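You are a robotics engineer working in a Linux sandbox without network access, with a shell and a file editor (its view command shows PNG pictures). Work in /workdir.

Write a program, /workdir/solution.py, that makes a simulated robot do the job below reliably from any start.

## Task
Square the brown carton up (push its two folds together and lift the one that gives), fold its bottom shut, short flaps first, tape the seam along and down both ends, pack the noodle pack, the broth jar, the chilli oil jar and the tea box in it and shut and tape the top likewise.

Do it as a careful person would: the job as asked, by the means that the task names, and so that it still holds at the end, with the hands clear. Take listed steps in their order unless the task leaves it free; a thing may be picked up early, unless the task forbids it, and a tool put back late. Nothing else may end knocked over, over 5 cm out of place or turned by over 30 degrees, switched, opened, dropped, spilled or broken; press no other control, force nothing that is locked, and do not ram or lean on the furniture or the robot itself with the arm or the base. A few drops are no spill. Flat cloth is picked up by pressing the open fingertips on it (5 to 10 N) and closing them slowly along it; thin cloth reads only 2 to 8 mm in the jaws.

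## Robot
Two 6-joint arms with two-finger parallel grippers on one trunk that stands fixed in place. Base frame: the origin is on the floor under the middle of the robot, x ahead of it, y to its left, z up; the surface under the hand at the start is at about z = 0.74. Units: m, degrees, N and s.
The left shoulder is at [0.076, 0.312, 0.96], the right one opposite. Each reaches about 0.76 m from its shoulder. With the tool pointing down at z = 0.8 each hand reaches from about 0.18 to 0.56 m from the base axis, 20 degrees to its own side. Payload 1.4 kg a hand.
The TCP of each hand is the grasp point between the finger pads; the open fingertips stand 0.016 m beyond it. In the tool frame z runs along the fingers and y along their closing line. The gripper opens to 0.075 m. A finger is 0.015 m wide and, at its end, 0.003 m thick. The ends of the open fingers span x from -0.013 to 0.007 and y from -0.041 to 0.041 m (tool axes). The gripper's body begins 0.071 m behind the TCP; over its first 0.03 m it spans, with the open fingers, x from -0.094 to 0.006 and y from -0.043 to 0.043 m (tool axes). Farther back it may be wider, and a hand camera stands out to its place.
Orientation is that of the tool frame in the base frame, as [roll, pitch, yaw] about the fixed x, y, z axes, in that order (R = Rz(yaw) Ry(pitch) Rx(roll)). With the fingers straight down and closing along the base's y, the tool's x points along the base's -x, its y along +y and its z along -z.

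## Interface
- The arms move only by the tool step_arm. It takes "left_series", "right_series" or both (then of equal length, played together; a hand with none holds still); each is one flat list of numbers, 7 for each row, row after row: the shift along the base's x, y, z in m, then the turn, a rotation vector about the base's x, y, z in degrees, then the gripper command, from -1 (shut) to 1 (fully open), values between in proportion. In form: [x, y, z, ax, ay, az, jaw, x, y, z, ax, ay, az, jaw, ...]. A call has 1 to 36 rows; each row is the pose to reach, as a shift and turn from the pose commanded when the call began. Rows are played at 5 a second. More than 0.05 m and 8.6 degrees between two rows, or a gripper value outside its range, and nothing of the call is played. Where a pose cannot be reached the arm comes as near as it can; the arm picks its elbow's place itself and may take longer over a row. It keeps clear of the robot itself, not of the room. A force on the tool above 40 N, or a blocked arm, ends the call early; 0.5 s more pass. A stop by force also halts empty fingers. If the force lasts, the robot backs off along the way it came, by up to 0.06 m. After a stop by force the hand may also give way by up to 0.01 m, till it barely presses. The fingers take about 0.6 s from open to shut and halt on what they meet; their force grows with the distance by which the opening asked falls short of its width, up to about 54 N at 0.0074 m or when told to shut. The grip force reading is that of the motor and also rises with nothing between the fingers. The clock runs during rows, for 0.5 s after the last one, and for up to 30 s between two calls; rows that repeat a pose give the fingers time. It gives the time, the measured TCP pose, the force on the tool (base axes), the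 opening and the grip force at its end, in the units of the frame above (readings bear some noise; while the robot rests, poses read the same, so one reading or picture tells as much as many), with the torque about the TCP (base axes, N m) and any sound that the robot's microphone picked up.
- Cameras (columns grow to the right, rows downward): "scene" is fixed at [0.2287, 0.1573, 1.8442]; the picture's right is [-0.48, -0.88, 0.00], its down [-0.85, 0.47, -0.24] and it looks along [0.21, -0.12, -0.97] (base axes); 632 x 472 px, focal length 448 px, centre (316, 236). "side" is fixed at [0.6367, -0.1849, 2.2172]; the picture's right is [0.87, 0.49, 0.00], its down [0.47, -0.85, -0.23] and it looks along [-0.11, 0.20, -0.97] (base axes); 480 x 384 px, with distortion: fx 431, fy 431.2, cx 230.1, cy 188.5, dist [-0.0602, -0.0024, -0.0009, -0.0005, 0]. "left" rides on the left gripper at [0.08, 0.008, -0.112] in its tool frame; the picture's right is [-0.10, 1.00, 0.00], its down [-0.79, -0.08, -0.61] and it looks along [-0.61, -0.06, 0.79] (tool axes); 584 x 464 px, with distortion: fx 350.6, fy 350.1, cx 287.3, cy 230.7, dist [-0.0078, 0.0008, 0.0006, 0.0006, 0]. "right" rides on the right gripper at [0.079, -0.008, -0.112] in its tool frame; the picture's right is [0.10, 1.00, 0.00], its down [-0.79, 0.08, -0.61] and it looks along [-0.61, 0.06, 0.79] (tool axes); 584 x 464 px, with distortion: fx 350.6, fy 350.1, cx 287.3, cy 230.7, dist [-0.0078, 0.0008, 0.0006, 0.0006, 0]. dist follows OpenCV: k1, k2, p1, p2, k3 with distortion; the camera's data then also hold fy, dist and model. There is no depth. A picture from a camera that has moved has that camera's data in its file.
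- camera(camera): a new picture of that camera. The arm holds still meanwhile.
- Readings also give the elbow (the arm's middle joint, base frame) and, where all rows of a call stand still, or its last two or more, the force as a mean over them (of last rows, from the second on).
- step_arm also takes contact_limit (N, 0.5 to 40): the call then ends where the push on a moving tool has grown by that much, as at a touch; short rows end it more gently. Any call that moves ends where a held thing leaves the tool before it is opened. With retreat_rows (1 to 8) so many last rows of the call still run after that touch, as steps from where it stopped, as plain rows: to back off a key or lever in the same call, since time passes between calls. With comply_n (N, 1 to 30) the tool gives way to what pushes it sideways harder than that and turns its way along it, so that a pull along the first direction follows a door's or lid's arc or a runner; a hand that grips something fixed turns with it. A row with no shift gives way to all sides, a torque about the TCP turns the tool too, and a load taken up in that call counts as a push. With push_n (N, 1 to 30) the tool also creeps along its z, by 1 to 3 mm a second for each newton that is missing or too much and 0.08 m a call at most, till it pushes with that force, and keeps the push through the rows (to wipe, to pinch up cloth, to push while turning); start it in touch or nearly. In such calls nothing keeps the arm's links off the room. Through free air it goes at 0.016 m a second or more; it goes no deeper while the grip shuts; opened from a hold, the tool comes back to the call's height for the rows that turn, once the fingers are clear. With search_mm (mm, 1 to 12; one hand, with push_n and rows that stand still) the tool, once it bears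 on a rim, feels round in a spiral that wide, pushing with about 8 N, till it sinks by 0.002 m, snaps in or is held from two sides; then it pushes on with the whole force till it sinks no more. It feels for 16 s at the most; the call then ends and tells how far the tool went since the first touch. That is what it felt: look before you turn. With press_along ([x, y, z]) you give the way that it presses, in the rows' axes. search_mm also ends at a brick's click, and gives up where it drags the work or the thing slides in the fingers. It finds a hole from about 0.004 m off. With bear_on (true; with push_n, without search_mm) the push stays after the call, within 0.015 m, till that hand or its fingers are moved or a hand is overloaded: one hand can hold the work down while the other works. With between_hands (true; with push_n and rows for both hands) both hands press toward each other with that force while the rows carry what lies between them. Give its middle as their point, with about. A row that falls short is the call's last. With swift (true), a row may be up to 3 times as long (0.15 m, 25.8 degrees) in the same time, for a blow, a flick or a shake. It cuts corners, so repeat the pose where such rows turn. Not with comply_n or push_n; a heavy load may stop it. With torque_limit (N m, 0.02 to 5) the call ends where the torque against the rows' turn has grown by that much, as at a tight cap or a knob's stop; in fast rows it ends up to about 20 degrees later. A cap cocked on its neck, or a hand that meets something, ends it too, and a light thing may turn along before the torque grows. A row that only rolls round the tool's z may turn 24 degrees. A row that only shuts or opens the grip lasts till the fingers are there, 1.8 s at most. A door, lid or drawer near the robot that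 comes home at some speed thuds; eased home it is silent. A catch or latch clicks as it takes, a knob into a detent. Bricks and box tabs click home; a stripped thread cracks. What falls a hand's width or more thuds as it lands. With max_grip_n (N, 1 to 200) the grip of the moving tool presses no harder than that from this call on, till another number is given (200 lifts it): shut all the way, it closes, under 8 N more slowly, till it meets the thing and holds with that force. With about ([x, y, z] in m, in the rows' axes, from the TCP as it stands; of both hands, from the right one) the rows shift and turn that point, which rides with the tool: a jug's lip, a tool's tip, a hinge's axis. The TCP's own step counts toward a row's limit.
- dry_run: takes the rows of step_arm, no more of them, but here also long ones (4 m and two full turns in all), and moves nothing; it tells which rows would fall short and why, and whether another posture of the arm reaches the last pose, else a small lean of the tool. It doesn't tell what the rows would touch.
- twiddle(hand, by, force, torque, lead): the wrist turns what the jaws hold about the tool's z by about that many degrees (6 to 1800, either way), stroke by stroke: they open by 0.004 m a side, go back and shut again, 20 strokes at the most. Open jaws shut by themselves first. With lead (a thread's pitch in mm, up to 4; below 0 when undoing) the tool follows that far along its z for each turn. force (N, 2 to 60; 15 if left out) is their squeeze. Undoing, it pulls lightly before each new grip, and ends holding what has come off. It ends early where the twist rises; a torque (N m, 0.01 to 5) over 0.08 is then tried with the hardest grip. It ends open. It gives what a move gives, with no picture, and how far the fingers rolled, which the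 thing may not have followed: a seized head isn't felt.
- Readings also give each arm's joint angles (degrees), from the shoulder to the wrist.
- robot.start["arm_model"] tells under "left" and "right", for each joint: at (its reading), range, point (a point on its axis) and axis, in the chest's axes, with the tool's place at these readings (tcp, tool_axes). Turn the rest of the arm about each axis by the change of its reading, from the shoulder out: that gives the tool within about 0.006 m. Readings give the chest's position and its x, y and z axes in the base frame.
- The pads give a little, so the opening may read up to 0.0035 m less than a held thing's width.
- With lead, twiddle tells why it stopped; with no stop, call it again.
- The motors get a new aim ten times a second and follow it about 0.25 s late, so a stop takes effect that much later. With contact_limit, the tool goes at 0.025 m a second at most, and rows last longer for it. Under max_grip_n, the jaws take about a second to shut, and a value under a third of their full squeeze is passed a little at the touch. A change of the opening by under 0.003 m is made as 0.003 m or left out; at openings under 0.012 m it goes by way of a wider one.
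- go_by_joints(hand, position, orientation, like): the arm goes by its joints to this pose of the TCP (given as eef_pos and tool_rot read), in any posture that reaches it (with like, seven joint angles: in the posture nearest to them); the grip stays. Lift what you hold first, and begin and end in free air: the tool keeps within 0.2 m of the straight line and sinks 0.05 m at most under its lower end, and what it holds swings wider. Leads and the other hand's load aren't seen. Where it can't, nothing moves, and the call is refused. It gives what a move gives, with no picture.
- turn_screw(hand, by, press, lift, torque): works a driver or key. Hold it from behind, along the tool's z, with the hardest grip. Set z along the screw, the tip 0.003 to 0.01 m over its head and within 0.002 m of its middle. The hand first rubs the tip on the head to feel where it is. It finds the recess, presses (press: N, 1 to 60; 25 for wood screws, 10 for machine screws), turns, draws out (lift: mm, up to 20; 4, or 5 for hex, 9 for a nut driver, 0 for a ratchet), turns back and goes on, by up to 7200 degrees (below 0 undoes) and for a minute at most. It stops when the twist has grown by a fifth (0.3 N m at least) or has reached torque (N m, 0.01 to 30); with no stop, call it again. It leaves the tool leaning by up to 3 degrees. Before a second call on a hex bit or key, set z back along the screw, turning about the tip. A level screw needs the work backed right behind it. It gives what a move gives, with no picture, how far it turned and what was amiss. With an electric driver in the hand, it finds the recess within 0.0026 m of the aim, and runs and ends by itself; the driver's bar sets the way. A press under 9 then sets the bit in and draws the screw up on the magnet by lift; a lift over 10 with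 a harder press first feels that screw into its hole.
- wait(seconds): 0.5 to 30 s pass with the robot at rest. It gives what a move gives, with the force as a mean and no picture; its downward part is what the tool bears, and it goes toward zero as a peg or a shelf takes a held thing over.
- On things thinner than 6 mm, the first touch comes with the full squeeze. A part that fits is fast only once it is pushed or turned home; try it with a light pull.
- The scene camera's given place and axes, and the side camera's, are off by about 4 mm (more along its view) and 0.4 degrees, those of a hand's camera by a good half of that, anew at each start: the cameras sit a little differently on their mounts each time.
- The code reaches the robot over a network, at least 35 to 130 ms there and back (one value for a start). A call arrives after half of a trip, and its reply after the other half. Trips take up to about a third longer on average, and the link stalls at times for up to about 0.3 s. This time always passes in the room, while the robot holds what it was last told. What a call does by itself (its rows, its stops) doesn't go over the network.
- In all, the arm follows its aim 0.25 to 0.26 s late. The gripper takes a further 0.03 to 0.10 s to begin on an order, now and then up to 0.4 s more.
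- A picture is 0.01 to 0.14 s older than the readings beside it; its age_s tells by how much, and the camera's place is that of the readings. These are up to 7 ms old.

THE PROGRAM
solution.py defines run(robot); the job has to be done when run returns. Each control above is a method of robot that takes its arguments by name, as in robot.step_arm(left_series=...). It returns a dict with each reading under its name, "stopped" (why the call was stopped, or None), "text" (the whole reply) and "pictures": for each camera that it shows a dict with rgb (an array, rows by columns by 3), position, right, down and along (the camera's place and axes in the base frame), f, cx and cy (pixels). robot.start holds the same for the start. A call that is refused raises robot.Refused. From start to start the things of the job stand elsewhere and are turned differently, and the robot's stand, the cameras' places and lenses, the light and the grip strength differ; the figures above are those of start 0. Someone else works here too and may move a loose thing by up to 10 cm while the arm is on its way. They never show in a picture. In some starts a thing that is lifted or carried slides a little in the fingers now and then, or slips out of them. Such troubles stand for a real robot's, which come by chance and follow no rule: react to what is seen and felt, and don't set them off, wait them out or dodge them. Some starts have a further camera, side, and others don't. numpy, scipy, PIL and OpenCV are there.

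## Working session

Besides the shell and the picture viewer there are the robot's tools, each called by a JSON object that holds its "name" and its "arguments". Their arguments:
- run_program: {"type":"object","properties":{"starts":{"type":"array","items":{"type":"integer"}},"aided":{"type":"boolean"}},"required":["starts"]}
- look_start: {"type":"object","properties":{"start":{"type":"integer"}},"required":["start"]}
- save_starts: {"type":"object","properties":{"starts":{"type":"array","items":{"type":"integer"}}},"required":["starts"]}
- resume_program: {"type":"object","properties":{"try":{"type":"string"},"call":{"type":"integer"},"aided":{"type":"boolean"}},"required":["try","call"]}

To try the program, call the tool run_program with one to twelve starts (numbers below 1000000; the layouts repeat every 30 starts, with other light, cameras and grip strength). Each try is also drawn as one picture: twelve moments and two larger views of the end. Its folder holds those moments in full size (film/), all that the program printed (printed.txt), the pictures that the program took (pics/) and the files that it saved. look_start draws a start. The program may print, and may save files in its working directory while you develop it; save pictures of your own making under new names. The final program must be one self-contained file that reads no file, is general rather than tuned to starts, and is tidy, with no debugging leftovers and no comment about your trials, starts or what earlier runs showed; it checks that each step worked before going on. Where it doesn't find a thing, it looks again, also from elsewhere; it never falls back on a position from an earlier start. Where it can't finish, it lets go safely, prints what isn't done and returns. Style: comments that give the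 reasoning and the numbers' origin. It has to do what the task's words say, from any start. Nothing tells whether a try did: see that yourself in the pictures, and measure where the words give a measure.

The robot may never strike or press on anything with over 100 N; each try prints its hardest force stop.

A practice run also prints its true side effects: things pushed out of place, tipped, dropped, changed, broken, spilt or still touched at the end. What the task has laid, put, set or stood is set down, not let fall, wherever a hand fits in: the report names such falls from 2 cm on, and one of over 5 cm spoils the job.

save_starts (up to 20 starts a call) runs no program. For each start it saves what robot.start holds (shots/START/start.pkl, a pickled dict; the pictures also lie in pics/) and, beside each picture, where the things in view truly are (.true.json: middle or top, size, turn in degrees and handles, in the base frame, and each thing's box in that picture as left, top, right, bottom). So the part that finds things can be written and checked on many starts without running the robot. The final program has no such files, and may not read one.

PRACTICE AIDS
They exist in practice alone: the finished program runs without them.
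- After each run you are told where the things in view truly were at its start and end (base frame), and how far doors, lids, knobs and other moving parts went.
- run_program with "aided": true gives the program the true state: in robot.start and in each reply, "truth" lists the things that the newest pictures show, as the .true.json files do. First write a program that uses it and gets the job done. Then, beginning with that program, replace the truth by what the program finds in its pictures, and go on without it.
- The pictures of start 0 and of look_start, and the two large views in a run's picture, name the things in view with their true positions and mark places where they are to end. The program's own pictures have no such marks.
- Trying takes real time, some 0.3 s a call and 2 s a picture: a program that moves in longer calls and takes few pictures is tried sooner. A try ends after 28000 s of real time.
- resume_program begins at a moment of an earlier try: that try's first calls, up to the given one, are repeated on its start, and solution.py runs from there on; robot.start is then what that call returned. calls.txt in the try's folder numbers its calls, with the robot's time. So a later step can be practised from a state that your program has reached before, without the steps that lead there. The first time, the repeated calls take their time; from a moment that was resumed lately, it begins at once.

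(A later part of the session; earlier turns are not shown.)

```bash
cd /workdir; cat src/c_shapes.py; cat dev/lib.py dev/sim.py dev/t7.py dev/lg.py; ls runs/072_start0 | head -30; ls shots | tr '\n' ' '
```

```text
# ---------------------------------------------------------------- shapes

TABLE = 0.74
CORNERS = np.array(list(itertools.product((-0.5, 0.5), repeat=3)))


def slab(centre, a, b, c):
    """The corners of a box with edges a, b and c."""
    return centre + CORNERS @ np.array([a, b, c])


def block(x, y, z):
    """The corners of a box between pairs of coordinates."""
    return np.array(list(itertools.product(x, y, z)), float)


def drum(x, y, z, diameter):
    """The corners of an upright 16-sided prism between a pair of heights."""
    r = diameter / 2 * 1.013        # gives the polygon the circle's area
    return np.array([[x + r * cosd(a), y + r * sind(a), h] for a in np.arange(16) * 22.5 for h in z])


def placed(parts, p, R):
    return [p + part @ R.T for part in parts]


def dots(parts, step):
    """Points all over convex parts, about a step apart, for clearances."""
    found = {}
    for part in parts:
        pairs = np.array(list(itertools.combinations(part, 2)))
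        count = int(np.linalg.norm(pairs[:, 1] - pairs[:, 0], axis=1).max() / step) + 2
        for t in np.linspace(0, 1, count)[1:-1]:
            for p in pairs[:, 0] + t * (pairs[:, 1] - pairs[:, 0]):
                found.setdefault(tuple(np.round(p / step)), p)
    return np.vstack([*parts, *found.values()])


def gripper(width):
    """The hand's convex parts in the tool's axes: the fingers' four, its body, motor and camera.

    Tips and body are as the robot's description gives them; the fingers' taper, the motor and
    the camera's stalk are as the pictures show them.
    """
    parts = []
    for s in (-1, 1):
        def cut(z, back, thick):
            return block((back, 0.007), (s * width / 2, s * (width / 2 + thick)), (z,))
        middle = cut(-0.022, -0.045, 0.015)
        parts += [np.vstack([cut(0.016, -0.013, 0.003), middle]),
                  np.vstack([middle, cut(-0.055, -0.094, 0.034), cut(-0.068, -0.094, 0.034)])]
    return parts + [block((-0.094, 0.006), (-0.043, 0.043), (-0.09, -0.06)),
                    block((-0.074, -0.014), (-0.03, 0.03), (-0.19, -0.09)),
                    block((-0.02, 0.08), (-0.012, 0.012), (-0.134, -0.118)),
                    block((0.07, 0.108), (-0.022, 0.022), (-0.14, -0.104))]


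def limbs(side, q):
    """Balls (centres and radii) that cover the arm from the shoulder to the wrist."""
    points, axes, _, R = links(side, q)
    _, shoulder, elbow, wrist, centre, _ = points
    fore = unit(wrist - elbow)
    rise = elbow + 0.06 * fore + 0.045 * cross(fore, axes[2])       # the forearm is cranked
    chain = [(shoulder, elbow, 6, 0.05), (elbow, rise, 2, 0.05), (rise, wrist, 7, 0.04),
             (wrist, centre, 2, 0.045), (centre - 0.05 * axes[4], centre + 0.05 * axes[4], 3, 0.04)]
    centres = np.vstack([np.linspace(a, b, n) for a, b, n, _ in chain])
    return centres, np.concatenate([np.full(n, r) for _, _, n, r in chain])


# ---------------------------------------------------------------- the things

# Colours against the grey table, as log(red/green), log(green/blue) and log brightness.
COLOUR = dict(table=(0, 0, -0.15), card=(0.24, 0.32, -0.3), cream=(0.12, 0.16, 0.2),
              gold=(0.2, 0.85, -0.2), brown=(0.45, 0.55, -0.9), red=(1.0, 0.1, -0.8),
              black=(0, 0, -1.5), green=(-0.3, 0.24, -0.7), orange=(0.43, 0.62, -0.3),
              glare=(0, 0, 0.6))
# Gloss pales a colour and shade deepens it; these shades go by the same names.
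SHADES = list(COLOUR.items()) + [('green', (-0.12, 0.08, 0.1)), ('orange', (0.35, 0.5, 0)),
                                 ('red', (0.6, 0.05, -0.2))]


class Thing:
    """A rigid thing of convex parts. Its state is its place on the table (mm) and its heading."""

    def __init__(self, name, shape, size, period, weight):
        self.name, self.size, self.period, self.weight = name, vec(*size), period, weight
        self.shape = [part for part, _ in shape]        # about the middle of the thing
        self.colours = [colour for _, colour in shape]
        self.rest = np.eye(3)                           # which side is up
        self.state = None
        self.spread = vec(40, 40, 20 * bool(period))    # what a fit may change of the state
        self.dots = dots(self.shape, 0.025) if shape else None
        self.grip = None                                # its pose in the hand that holds it

    @property
    def height(self):
        return abs(self.rest[2]) @ self.size

    def pose(self, state=None):
        x, y, yaw = (self.state if state is None else state)[:3]
        return vec(x / 1000, y / 1000, TABLE + self.height / 2), Rz(yaw) @ self.rest

    def parts(self, state=None):
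        return placed(self.shape, *self.pose(state))

    @property
    def centre(self):
        return self.pose()[0]

    @property
    def yaw(self):
        return self.state[2]

    def put(self, p, yaw):
        self.state = np.r_[1000 * p[:2], yaw, self.state[3:] if self.state is not None else []]


def packet(name, size, colour, period, weight):
    return Thing(name, [(CORNERS * size, colour)], size, period, weight)


def jar(name, diameter, height, glass, lid, weight):
    neck = height / 2 - 0.014
    shape = [(drum(0, 0, (0.003 - height / 2, neck - 0.003), diameter), glass),   # its foot is clear
             (drum(0, 0, (neck, height / 2), diameter * 0.89), lid)]
    return Thing(name, shape, (diameter, diameter, height), 0, weight)


def tape_gun():
    """The gun as it lies on its side plate: x toward its nose, the roller on the -y side."""
    shape = [(drum(0.038, 0.009, (-0.024, 0.024), 0.107), 'orange'),
             (drum(0.038, 0.009, (0.024, 0.026), 0.075), 'red'),
             (block((-0.153, -0.033), (-0.0284, -0.0064), (-0.018, 0.018)), 'red'),
             (drum(0.141, -0.05, (-0.026, 0.026), 0.022), None),
             (block((0.07, 0.145), (-0.055, 0.0), (-0.029, 0.024)), None),
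             (block((-0.055, 0.145), (-0.05, 0.03), (-0.029, -0.026)), None)]
    return Thing('tape gun', shape, (0.307, 0.125, 0.058), 360, 4.3)


LONG, SHORT, FLAP, CARD = 0.22, 0.14, 0.07, 0.004
HINGE = (0.0455, 0.0415)            # of a long and a short flap, from the middle of the walls
HALF = (0.072, 0.112)               # of a long and a short wall, from the middle of the carton
SHEAR, BOTTOM, TOP = 3, 4, 8        # where the carton's state has its walls' angle and its flaps
# The tube's axis points from its bottom to its top; lying, that is its frame's y.
POSTURE = {'lying': np.eye(3), 'bottom up': Rx(-90), 'upright': Rx(90)}


class Carton(Thing):
    """Four walls with a flap at each end, going round long, short, long, short.

    After place and heading its state holds the angle between the walls (0 is flat, 90 square)
    and the flaps' angles (0 is in line with the wall, 90 shut). Its place is the tube's middle.
    """

    def __init__(self):
        super().__init__('carton', [], (LONG, SHORT, 0), 360, 0.8)
        self.colours = ['card'] * 12
        self.posture = 'lying'
        self.state = np.r_[450, 0, -90, 2, np.zeros(8)]
        self.spread = np.r_[40, 40, 20, np.zeros(9)]

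    def local(self, state):
        up = vec(cosd(state[SHEAR]), 0, sind(state[SHEAR]))
        inward = vec(-up[2], 0, up[0])
        walls = [(-SHORT / 2 * up - CARD / 2 * Z, X, Z), (LONG / 2 * X - CARD / 2 * inward, up, inward),
                 (SHORT / 2 * up + CARD / 2 * Z, X, -Z), (-LONG / 2 * X + CARD / 2 * inward, up, -inward)]
        parts = []
        for i, (middle, along, inside) in enumerate(walls):
            length, hinge = (LONG, SHORT)[i % 2], HINGE[i % 2]
            parts.append(slab(middle, length * along, 2 * hinge * Y, CARD * inside))
            for end, angle in ((-Y, state[BOTTOM + i]), (Y, state[TOP + i])):
                out = end * cosd(angle) + inside * sind(angle)
                parts.append(slab(middle + hinge * end + FLAP / 2 * out, (length - 0.006) * along,
                                  FLAP * out, CARD * cross(along, out)))
        return np.array(parts)

    def pose(self, state=None):
        state = self.state if state is None else state
        R = Rz(state[2]) @ POSTURE[self.posture]
        return vec(state[0] / 1000, state[1] / 1000, TABLE - (self.local(state) @ R[2]).min()), R

    def parts(self, state=None):
        state = self.state if state is None else state
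        parts = self.local(state) @ (Rz(state[2]) @ POSTURE[self.posture]).T
        return list(parts + vec(state[0] / 1000, state[1] / 1000, TABLE - parts[..., 2].min()))

    @property
    def height(self):
        return 2 * (self.centre[2] - TABLE)


import glob,pickle,json,sys,time
for _f in sorted(glob.glob('/workdir/src/[a-z]_*.py')): exec(compile(open(_f).read(),_f,'exec'))
np.set_printoptions(precision=3, suppress=True, linewidth=200)
class Fake:
    def __init__(s,start): s.start=start
def shot(s):
    d=pickle.load(open(f'/workdir/shots/{s}/start.pkl','rb')); T={}
    for f in glob.glob(f'/workdir/shots/{s}/pics/*.true.json'):
        for t in json.load(open(f))['things']: T[t['name']]=t
    return d,T
def draw(v,rgb,things=(),k=1,reach=.004):
    im=cv2.resize((255*(rgb[:,:,::-1]/255.)**.7).astype(np.uint8),None,fx=k,fy=k,interpolation=cv2.INTER_CUBIC); h=cv2.resize(v.hidden,None,fx=k,fy=k,interpolation=0)>0; im[h]=im[h]*.7+(70,0,0)
    for t in things:
        for p in v.outline(t)[1]: cv2.circle(im,tuple(np.round((p+.5)*k-.5).astype(int).tolist()),1,(0,255,0),-1)
        for p in v.match(t,t.state,reach)[1]: im[int((p[1]+.5)*k),int((p[0]+.5)*k)]=(0,0,255)
    return im
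def sheet(ims,c,name='m'):
    H=max(i.shape[0] for i in ims);W=max(i.shape[1] for i in ims)
    ims=[np.pad(i,((0,H-i.shape[0]),(0,W-i.shape[1]),(0,0))) for i in ims]
    while len(ims)%c: ims.append(ims[0]*0)
    cv2.imwrite(f'/workdir/dev/img/{name}.png',np.vstack([np.hstack(ims[i:i+c]) for i in range(0,len(ims),c)]))
_d=open('/workdir/src/dev.py').read(); exec(_d[_d.index('def freeze'):_d.index('def checkpoint')])
def logof(run): return pickle.load(open(glob.glob(f'/workdir/runs/{run}')[0]+'/log.pkl','rb'))
def ckof(run,name):
    n,b,x=pickle.load(open(f'/workdir/runs/{run}/ck_{name}.pkl','rb')); return thaw(Fake({}),b)
def replay(run,n,cal=None):
    """scene as it was when picture n was taken, the view, the rgb and the truth"""
    e=[e for k,name,a,e in logof(run) if k==n][0]; f=glob.glob(f'/workdir/runs/{run}/c{n:04d}_*.jpg')[0]; name=f.split('_')[-1][:-4]
    sc=thaw(Fake({}),e['scene']); rgb=cv2.imread(f)[:,:,::-1]
    if cal:
        for k,c in sc.cameras.items(): c.error[:]=cal.cameras[k].error; c.white=cal.cameras[k].white
    c=sc.cameras[name]; v=View(c,sc.hands,c.joints(e['cam']) if c.hand else None).develop(rgb)
    return sc,v,rgb,{t['name']:t for t in e.get('truth',[])}
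def pics(run): return [k for k,name,a,e in logof(run) if name=='camera']
def crop(v,im,t,r,K,size=230):
    r=int(v.scale(t.centre)*r); c=v.pixels(t.centre).astype(int)
    return cv2.resize(np.pad(im,((r*K,r*K),(r*K,r*K),(0,0)))[c[1]*K:(c[1]+2*r)*K,c[0]*K:(c[0]+2*r)*K],(size,size),interpolation=cv2.INTER_AREA)
# ideal offline robot: catches planning/reach errors. usage: exec after lib; sc=ideal(ckof(...))
exec(open('/workdir/dev/lib.py').read())
CLOCK=[0]; LOW={}
def _play(self,rows,**o):
    r=dict(self.reading); CLOCK[0]+=.5+.2*len(next(iter(rows.values())))
    who=[f for f in __import__('traceback').extract_stack() if '/src/' in f.filename and 'b_motion' not in f.filename][-1]
    for h,rr in rows.items():
        k=(who.name,who.lineno,h.side[0]); LOW[k]=min(LOW.get(k,99),min(slack(x[0]) for x in rr))
        h.q,h.push,h.jaw,h.lead,h.sag,h.cmd=rr[-1]; p,R=fk(h.side,h.q)
        r[h.side+'_eef_pos']=p; r[h.side+'_tool_rot']=Rotation.from_matrix(R).as_euler('xyz',degrees=True)
        w=(h.jaw+1)*.0375; r[h.side+'_width']=max(w,WIDTH.get(h.side,0)) if h.jaw<-.9 else w
    r['stopped']=None; r['text']=''; self.reading=r; self.heard=' rip'*5; return True
WIDTH={}
Rig.play=_play; Rig.wait=lambda s,seconds:CLOCK.__setitem__(0,CLOCK[0]+seconds)
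class _F: good=True; support=1
def _fol(self,t,*a,**k): f=_F(); f.state=t.state; return f
Scene.follow=_fol; Scene.locate=_fol; Scene.shoot=lambda *a,**k:None
_pick=pick
def pick(sc,h,t,pose,g):
    WIDTH[h.side]=g.width; return _pick(sc,h,t,pose,g)
_fl=forget_load
def forget_load(h): WIDTH.pop(h.side,0); _fl(h)
_route=Room.route
def route(self,a,b,w):
    r=_route(self,a,b,w)
    if r is None: print('no route',self.hand.side,'gaps',np.round(self.gaps(a,w)*1000),np.round(self.gaps(b,w)*1000),'alone' if self.other is None else '',np.round(a),np.round(b))
    return r
Room.route=route
def report(lim=5): print('t',round(CLOCK[0]),{k:round(v) for k,v in LOW.items() if v<lim})
def why(room,q,w):
    P,r=body(room.hand,q,w); o=[]
    for i,s in enumerate(room.solids):
        g=(P@s.planes[:,:3].T+s.planes[:,3]).max(1)-r
        if g.min()<.012: k=g.argmin(); p,R=room.hand.pose(q); o.append(f"{['platform','pole','shL','shR','leaflet','wallR','wallL'][i] if i<7 else i-7}:{g.min()*1000:.0f}@{np.round(R.T@(P[k]-p)*1000).astype(int)}")
    return ' '.join(o)
def route(self,a,b,w):
    r=_route(self,a,b,w)
    if r is None and self.other is not None: print('no route',self.hand.side,'from',np.round(self.gaps(a,w)*1000),why(self,a,w),'to',np.round(self.gaps(b,w)*1000),why(self,b,w))
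    return r
Room.route=route
exec(open('/workdir/dev/sim.py').read())
note=lambda *a:None; show=lambda *a:None; truth=cstate=gunerr=errors=packed=itemerr=lambda *a:''; checkpoint=lambda *a:print(a[0],round(CLOCK[0]),'gun',np.round(sc.gun.state))
sc=ckof(sys.argv[2],sys.argv[3]); print(sc.carton.state)
_go=Rig.go
def go(self,paths,**k):
    r=_go(self,paths,**k); a,b=[body(h,h.q,h.width) for h in self.hands]
    g=(cdist(a[0],b[0])-a[1][:,None]-b[1]).min()
    if g<.04: print('arms',round(g*1000),[f.name+str(f.lineno) for f in __import__('traceback').extract_stack() if '/src/' in f.filename][-2:])
    return r
Rig.go=go
exec(open('/workdir/exp/'+sys.argv[1]).read())
main(sc,None); report(10)
# lg.py run a b : compact log of calls a..b
import re
exec(open('/workdir/dev/lib.py').read())
for n,name,k,e in logof(sys.argv[1]):
    if not int(sys.argv[2])<=n<=int(sys.argv[3]): continue
    T={t['name'].replace('brown carton ',''):t for t in e.get('truth',[])}
    o=f"{n} {name[:4]}"
    if name!='camera':
        o+=f" t{e['clock']:.0f}"
        for s in ('left','right'):
            if name=='step_arm' and s+'_series' not in k: continue
            o+=f" {s[0]}{np.round(np.array(e[s+'_eef_pos'])*1000).astype(int)} F{np.round(e[s+'_contact_force']).astype(int)}"
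    for kk,v in T.items():
        if 'wall' in kk and 'now' in v: o+=f" sh{180-v['now'] if 'back' in kk else v['now']:.0f}"; break
    i=T.get('inside')
    if i: o+=f" in{np.round(np.array(i['top'])*1000).astype(int)} {i['yaw']:.0f}"
    o+=' '+' '.join(f"{''.join(w[0] for w in kk.split()[:2])}={v['now']:.0f}" for kk,v in sorted(T.items()) if 'flap' in kk and abs(v.get('now',0))>2.5)
    print(re.sub(r' +',' ',o).replace('[ ','['))
c0473_scene.jpg
c0474_side.jpg
c0475_scene.jpg
c0476_side.jpg
c0483_right.jpg
c0484_scene.jpg
c0491_left.jpg
c0492_scene.jpg
c0522_scene.jpg
c0523_side.jpg
calls.txt
ck_bar.pkl
ck_tlongs.pkl
ck_tshorts.pkl
film
film.png
log.pkl
notes.txt
pics
printed.txt
solution.py
0 1 10 11 12 13 14 15 16 17 18 19 2 20 21 22 23 24 25 26 27 28 29 3 4 5 6 7 8 9 
```

```bash
cd /workdir; sed -n 1,175p src/d_vision.py
```

```text
# ---------------------------------------------------------------- seeing

FIXED_SPREAD = vec(5, 5, 8, 0.4, 0.4, 0.4)      # a fixed camera's error, in mm and degrees
NAMES = list(COLOUR)


def frame_of(picture):
    axes = np.column_stack([picture['right'], picture['down'], picture['along']])
    u, _, v = np.linalg.svd(axes)
    return np.array(picture['position'], float), u @ v


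class Camera:
    """A camera with its lens, its colour cast and the error of its given place."""

    def __init__(self, name, picture, hand):
        self.name, self.hand, self.white = name, hand, None
        self.size = picture['rgb'].shape[1::-1]
        self.focal = vec(picture['f'], picture.get('fy', picture['f']))
        self.middle = vec(picture['cx'], picture['cy'])
        self.dist = picture.get('dist', np.zeros(5))
        self.place, self.axes = frame_of(picture)
        if hand:
            p, R = hand.read
            self.place, self.axes = R.T @ (self.place - p), R.T @ self.axes
        self.error = hand.error if hand else np.zeros(6)
        self.spread = ARM_SPREAD if hand else FIXED_SPREAD

    def pose(self, q, error=None):
        """The camera's true place and axes; q are the joint angles of the arm that it rides on."""
        error = self.error if error is None else error
        if not self.hand:
            return self.place + error[:3] / 1000, turn(error[3:]) @ self.axes
        p, R = true_pose(self.hand.side, q, error, self.hand.load)
        return p + R @ (self.place + error[12:15] / 1000), R @ turn(error[15:18]) @ self.axes

    def joints(self, picture):
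        """The joint angles at which a hand camera's picture was taken."""
        place, axes = frame_of(picture)
        R = axes @ self.axes.T
        return ik(self.hand.side, place - R @ self.place, R)


class View:
    """What a camera sees from where it is, or would see: without a picture it has no colours."""

    def __init__(self, camera, arms, q=None):
        self.camera, self.colour, self.names = camera, None, None
        self.q = camera.hand.measured if camera.hand and q is None else q
        self.eye, self.axes = camera.pose(self.q)
        self.robot = np.zeros(camera.size[::-1], np.uint8)
        for hand in arms:
            own = hand is camera.hand
            q = self.q if own else hand.measured
            p, R = hand.pose(q)
            parts = gripper(hand.width)[:6 if own else None]
            if hand.held:
                parts += placed(hand.held.shape, *hand.held.grip)
            # An arm not yet calibrated is up to 2 cm from where it is thought to be.
            margin = 0.002 if own else 0.006 if hand.error.any() else 0.02
            self.paint(self.robot, placed(parts, p, R), margin)
            for centre, radius in zip(*limbs(hand.side, q + hand.error[:6])):
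                depth = (centre - self.eye) @ self.axes[:, 2]
                if depth > max(0.06, 0.55 * norm(centre - self.eye)):
                    size = camera.focal[0] * (radius + margin) * norm(centre - self.eye) / depth ** 2
                    cv2.circle(self.robot, tuple(self.pixels(centre).astype(int).tolist()), int(size), 1, -1)
        self.hidden = self.robot

    def pixels(self, points, pose=None):
        eye, axes = pose or (self.eye, self.axes)
        d = (points - eye) @ axes
        depth = np.maximum(d[..., 2], 0.02)
        x, y = d[..., 0] / depth, d[..., 1] / depth
        k1, k2, p1, p2, k3 = self.camera.dist
        r = np.minimum(x * x + y * y, 2)
        gain = 1 + r * (k1 + r * (k2 + r * k3))
        bent = np.stack([x * gain + 2 * p1 * x * y + p2 * (r + 2 * x * x),
                         y * gain + p1 * (r + 2 * y * y) + 2 * p2 * x * y], -1)
        return np.clip(bent * self.camera.focal + self.camera.middle, -9999, 9999)

    def inside(self, pixels, border=0):
        return ((pixels >= border) & (pixels <= np.array(self.camera.size) - 1 - border)).all(-1)

    def shows(self, point):
        at = self.pixels(point)
        ahead = (point - self.eye) @ self.axes[:, 2] > 0.1
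        return bool(ahead and self.inside(at, 3) and not self.robot[int(at[1]), int(at[0])])

    def worth(self, thing, state=None):
        """Grows with the share of a thing's outline that is in view, and with its nearness."""
        return self.outline(thing, state)[2] * np.sqrt(self.scale(thing.pose(state)[0]))

    def scale(self, point):
        """Pixels for each m at a point."""
        return self.camera.focal[0] / max(0.05, (point - self.eye) @ self.axes[:, 2])

    def paint(self, mask, parts, margin):
        for part in parts:
            part = part[(part - self.eye) @ self.axes[:, 2] > 0.03]
            if len(part) > 2:
                hull = cv2.convexHull(self.pixels(part).astype(np.int32))
                cv2.fillConvexPoly(mask, hull, 1)
                cv2.polylines(mask, [hull], True, 1, max(1, int(2 * margin * self.scale(part.mean(0)))))

    def hide(self, parts):
        """Leave out, besides the robot, where other things are: they hide or mimic an outline."""
        self.hidden = self.robot.copy()
        self.paint(self.hidden, parts, 0.004)

    def develop(self, rgb):
        """Turn the picture into colours against the table, and name each pixel's colour."""
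        logs = np.log(cv2.GaussianBlur(rgb.astype(np.float32), (0, 0), 0.7) + 2)
        colour = np.dstack([logs[..., 0] - logs[..., 1], logs[..., 1] - logs[..., 2], logs.mean(2)])
        white = self.camera.white
        if white is None:
            at = self.pixels(block(np.linspace(0.26, 0.7, 60), np.linspace(-0.5, 0.5, 130), (TABLE,)))
            columns, rows = at[self.inside(at)].astype(int).T
            table = colour[rows, columns][self.hidden[rows, columns] == 0]
            if len(table) < 300:
                table = colour.reshape(-1, 3)
            else:
                # The table is the bluer part of what is there, for card is brown.
                table = table[table[:, 0] + table[:, 1] <= np.percentile(table[:, 0] + table[:, 1], 30) + 0.12]
                self.camera.white = np.median(table, 0)
            white = np.median(table, 0)
        self.colour = (colour - white).astype(np.float32)
        # Shade changes brightness far more than hue, so brightness counts a third.
        shades = np.float32([shade for _, shade in SHADES])
        weighted = shades * np.float32([1, 1, 0.09])
        nearest = (self.colour @ weighted.T - (shades * weighted).sum(1) / 2).argmax(2)
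        self.names = np.uint8([NAMES.index(name) for name, _ in SHADES])[nearest]
        return self

    def outline(self, thing, state=None):
        """Points of the thing's outline in view, as (corner, corner, share between, normal, part)."""
        parts = thing.parts(state)
        filled = np.zeros(2 * np.array(self.robot.shape), np.uint8)
        rows, first, step = [], 0, max(2.5, 0.005 * self.scale(parts[0].mean(0)))
        for k, part in enumerate(parts):
            at = self.pixels(part)
            hull = cv2.convexHull(at.astype(np.float32), returnPoints=False)[:, 0]
            cv2.fillConvexPoly(filled, np.round(at[hull] * 32 + 8).astype(np.int32), 1, shift=4)
            left = step / 2
            for i, j in zip(hull, np.roll(hull, -1)) if thing.colours[k] else ():
                d = at[j] - at[i]
                length = min(norm(d), 1000) + 1e-9
                rows += [(first + i, first + j, t / length, d[1] / length, -d[0] / length, k)
                         for t in np.arange(left, length, step)]
                left = (left - length) % step
            first += len(part)
        rows = np.array(rows).reshape(-1, 6)
        at = self.pixels(self.points(rows, np.vstack(parts)))
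        outer = np.ones(len(rows), bool)
        for distance in (1.2, 4):
            near = np.clip(np.round((at + distance * rows[:, 3:5]) * 2 + 0.5).astype(int), 0,
                           np.array(filled.shape[::-1]) - 1)
            outer &= filled[near[:, 1], near[:, 0]] == 0
        inside = self.inside(at, 5)
        total = (outer | ~inside).sum()
        rows, at = rows[outer & inside], at[outer & inside]
        free = self.hidden[at[:, 1].astype(int), at[:, 0].astype(int)] == 0
        return rows[free], at[free], free.sum() / max(total, 1)

    @staticmethod
    def points(rows, corners):
        share = rows[:, 2:3]
        return corners[rows[:, 0].astype(int)] * (1 - share) + corners[rows[:, 1].astype(int)] * share

    def match(self, thing, state, reach):
        """Outline points with the edges, where the thing's colour ends, within reach (m) of them."""
        rows, at, _ = self.outline(thing, state)
        if not len(rows):
            return rows, at, 0
        reach = int(np.clip(reach * self.scale(thing.pose(state)[0]), 3, 40))
        along = np.arange(-reach - 4, reach + 4.1, 0.5)
```

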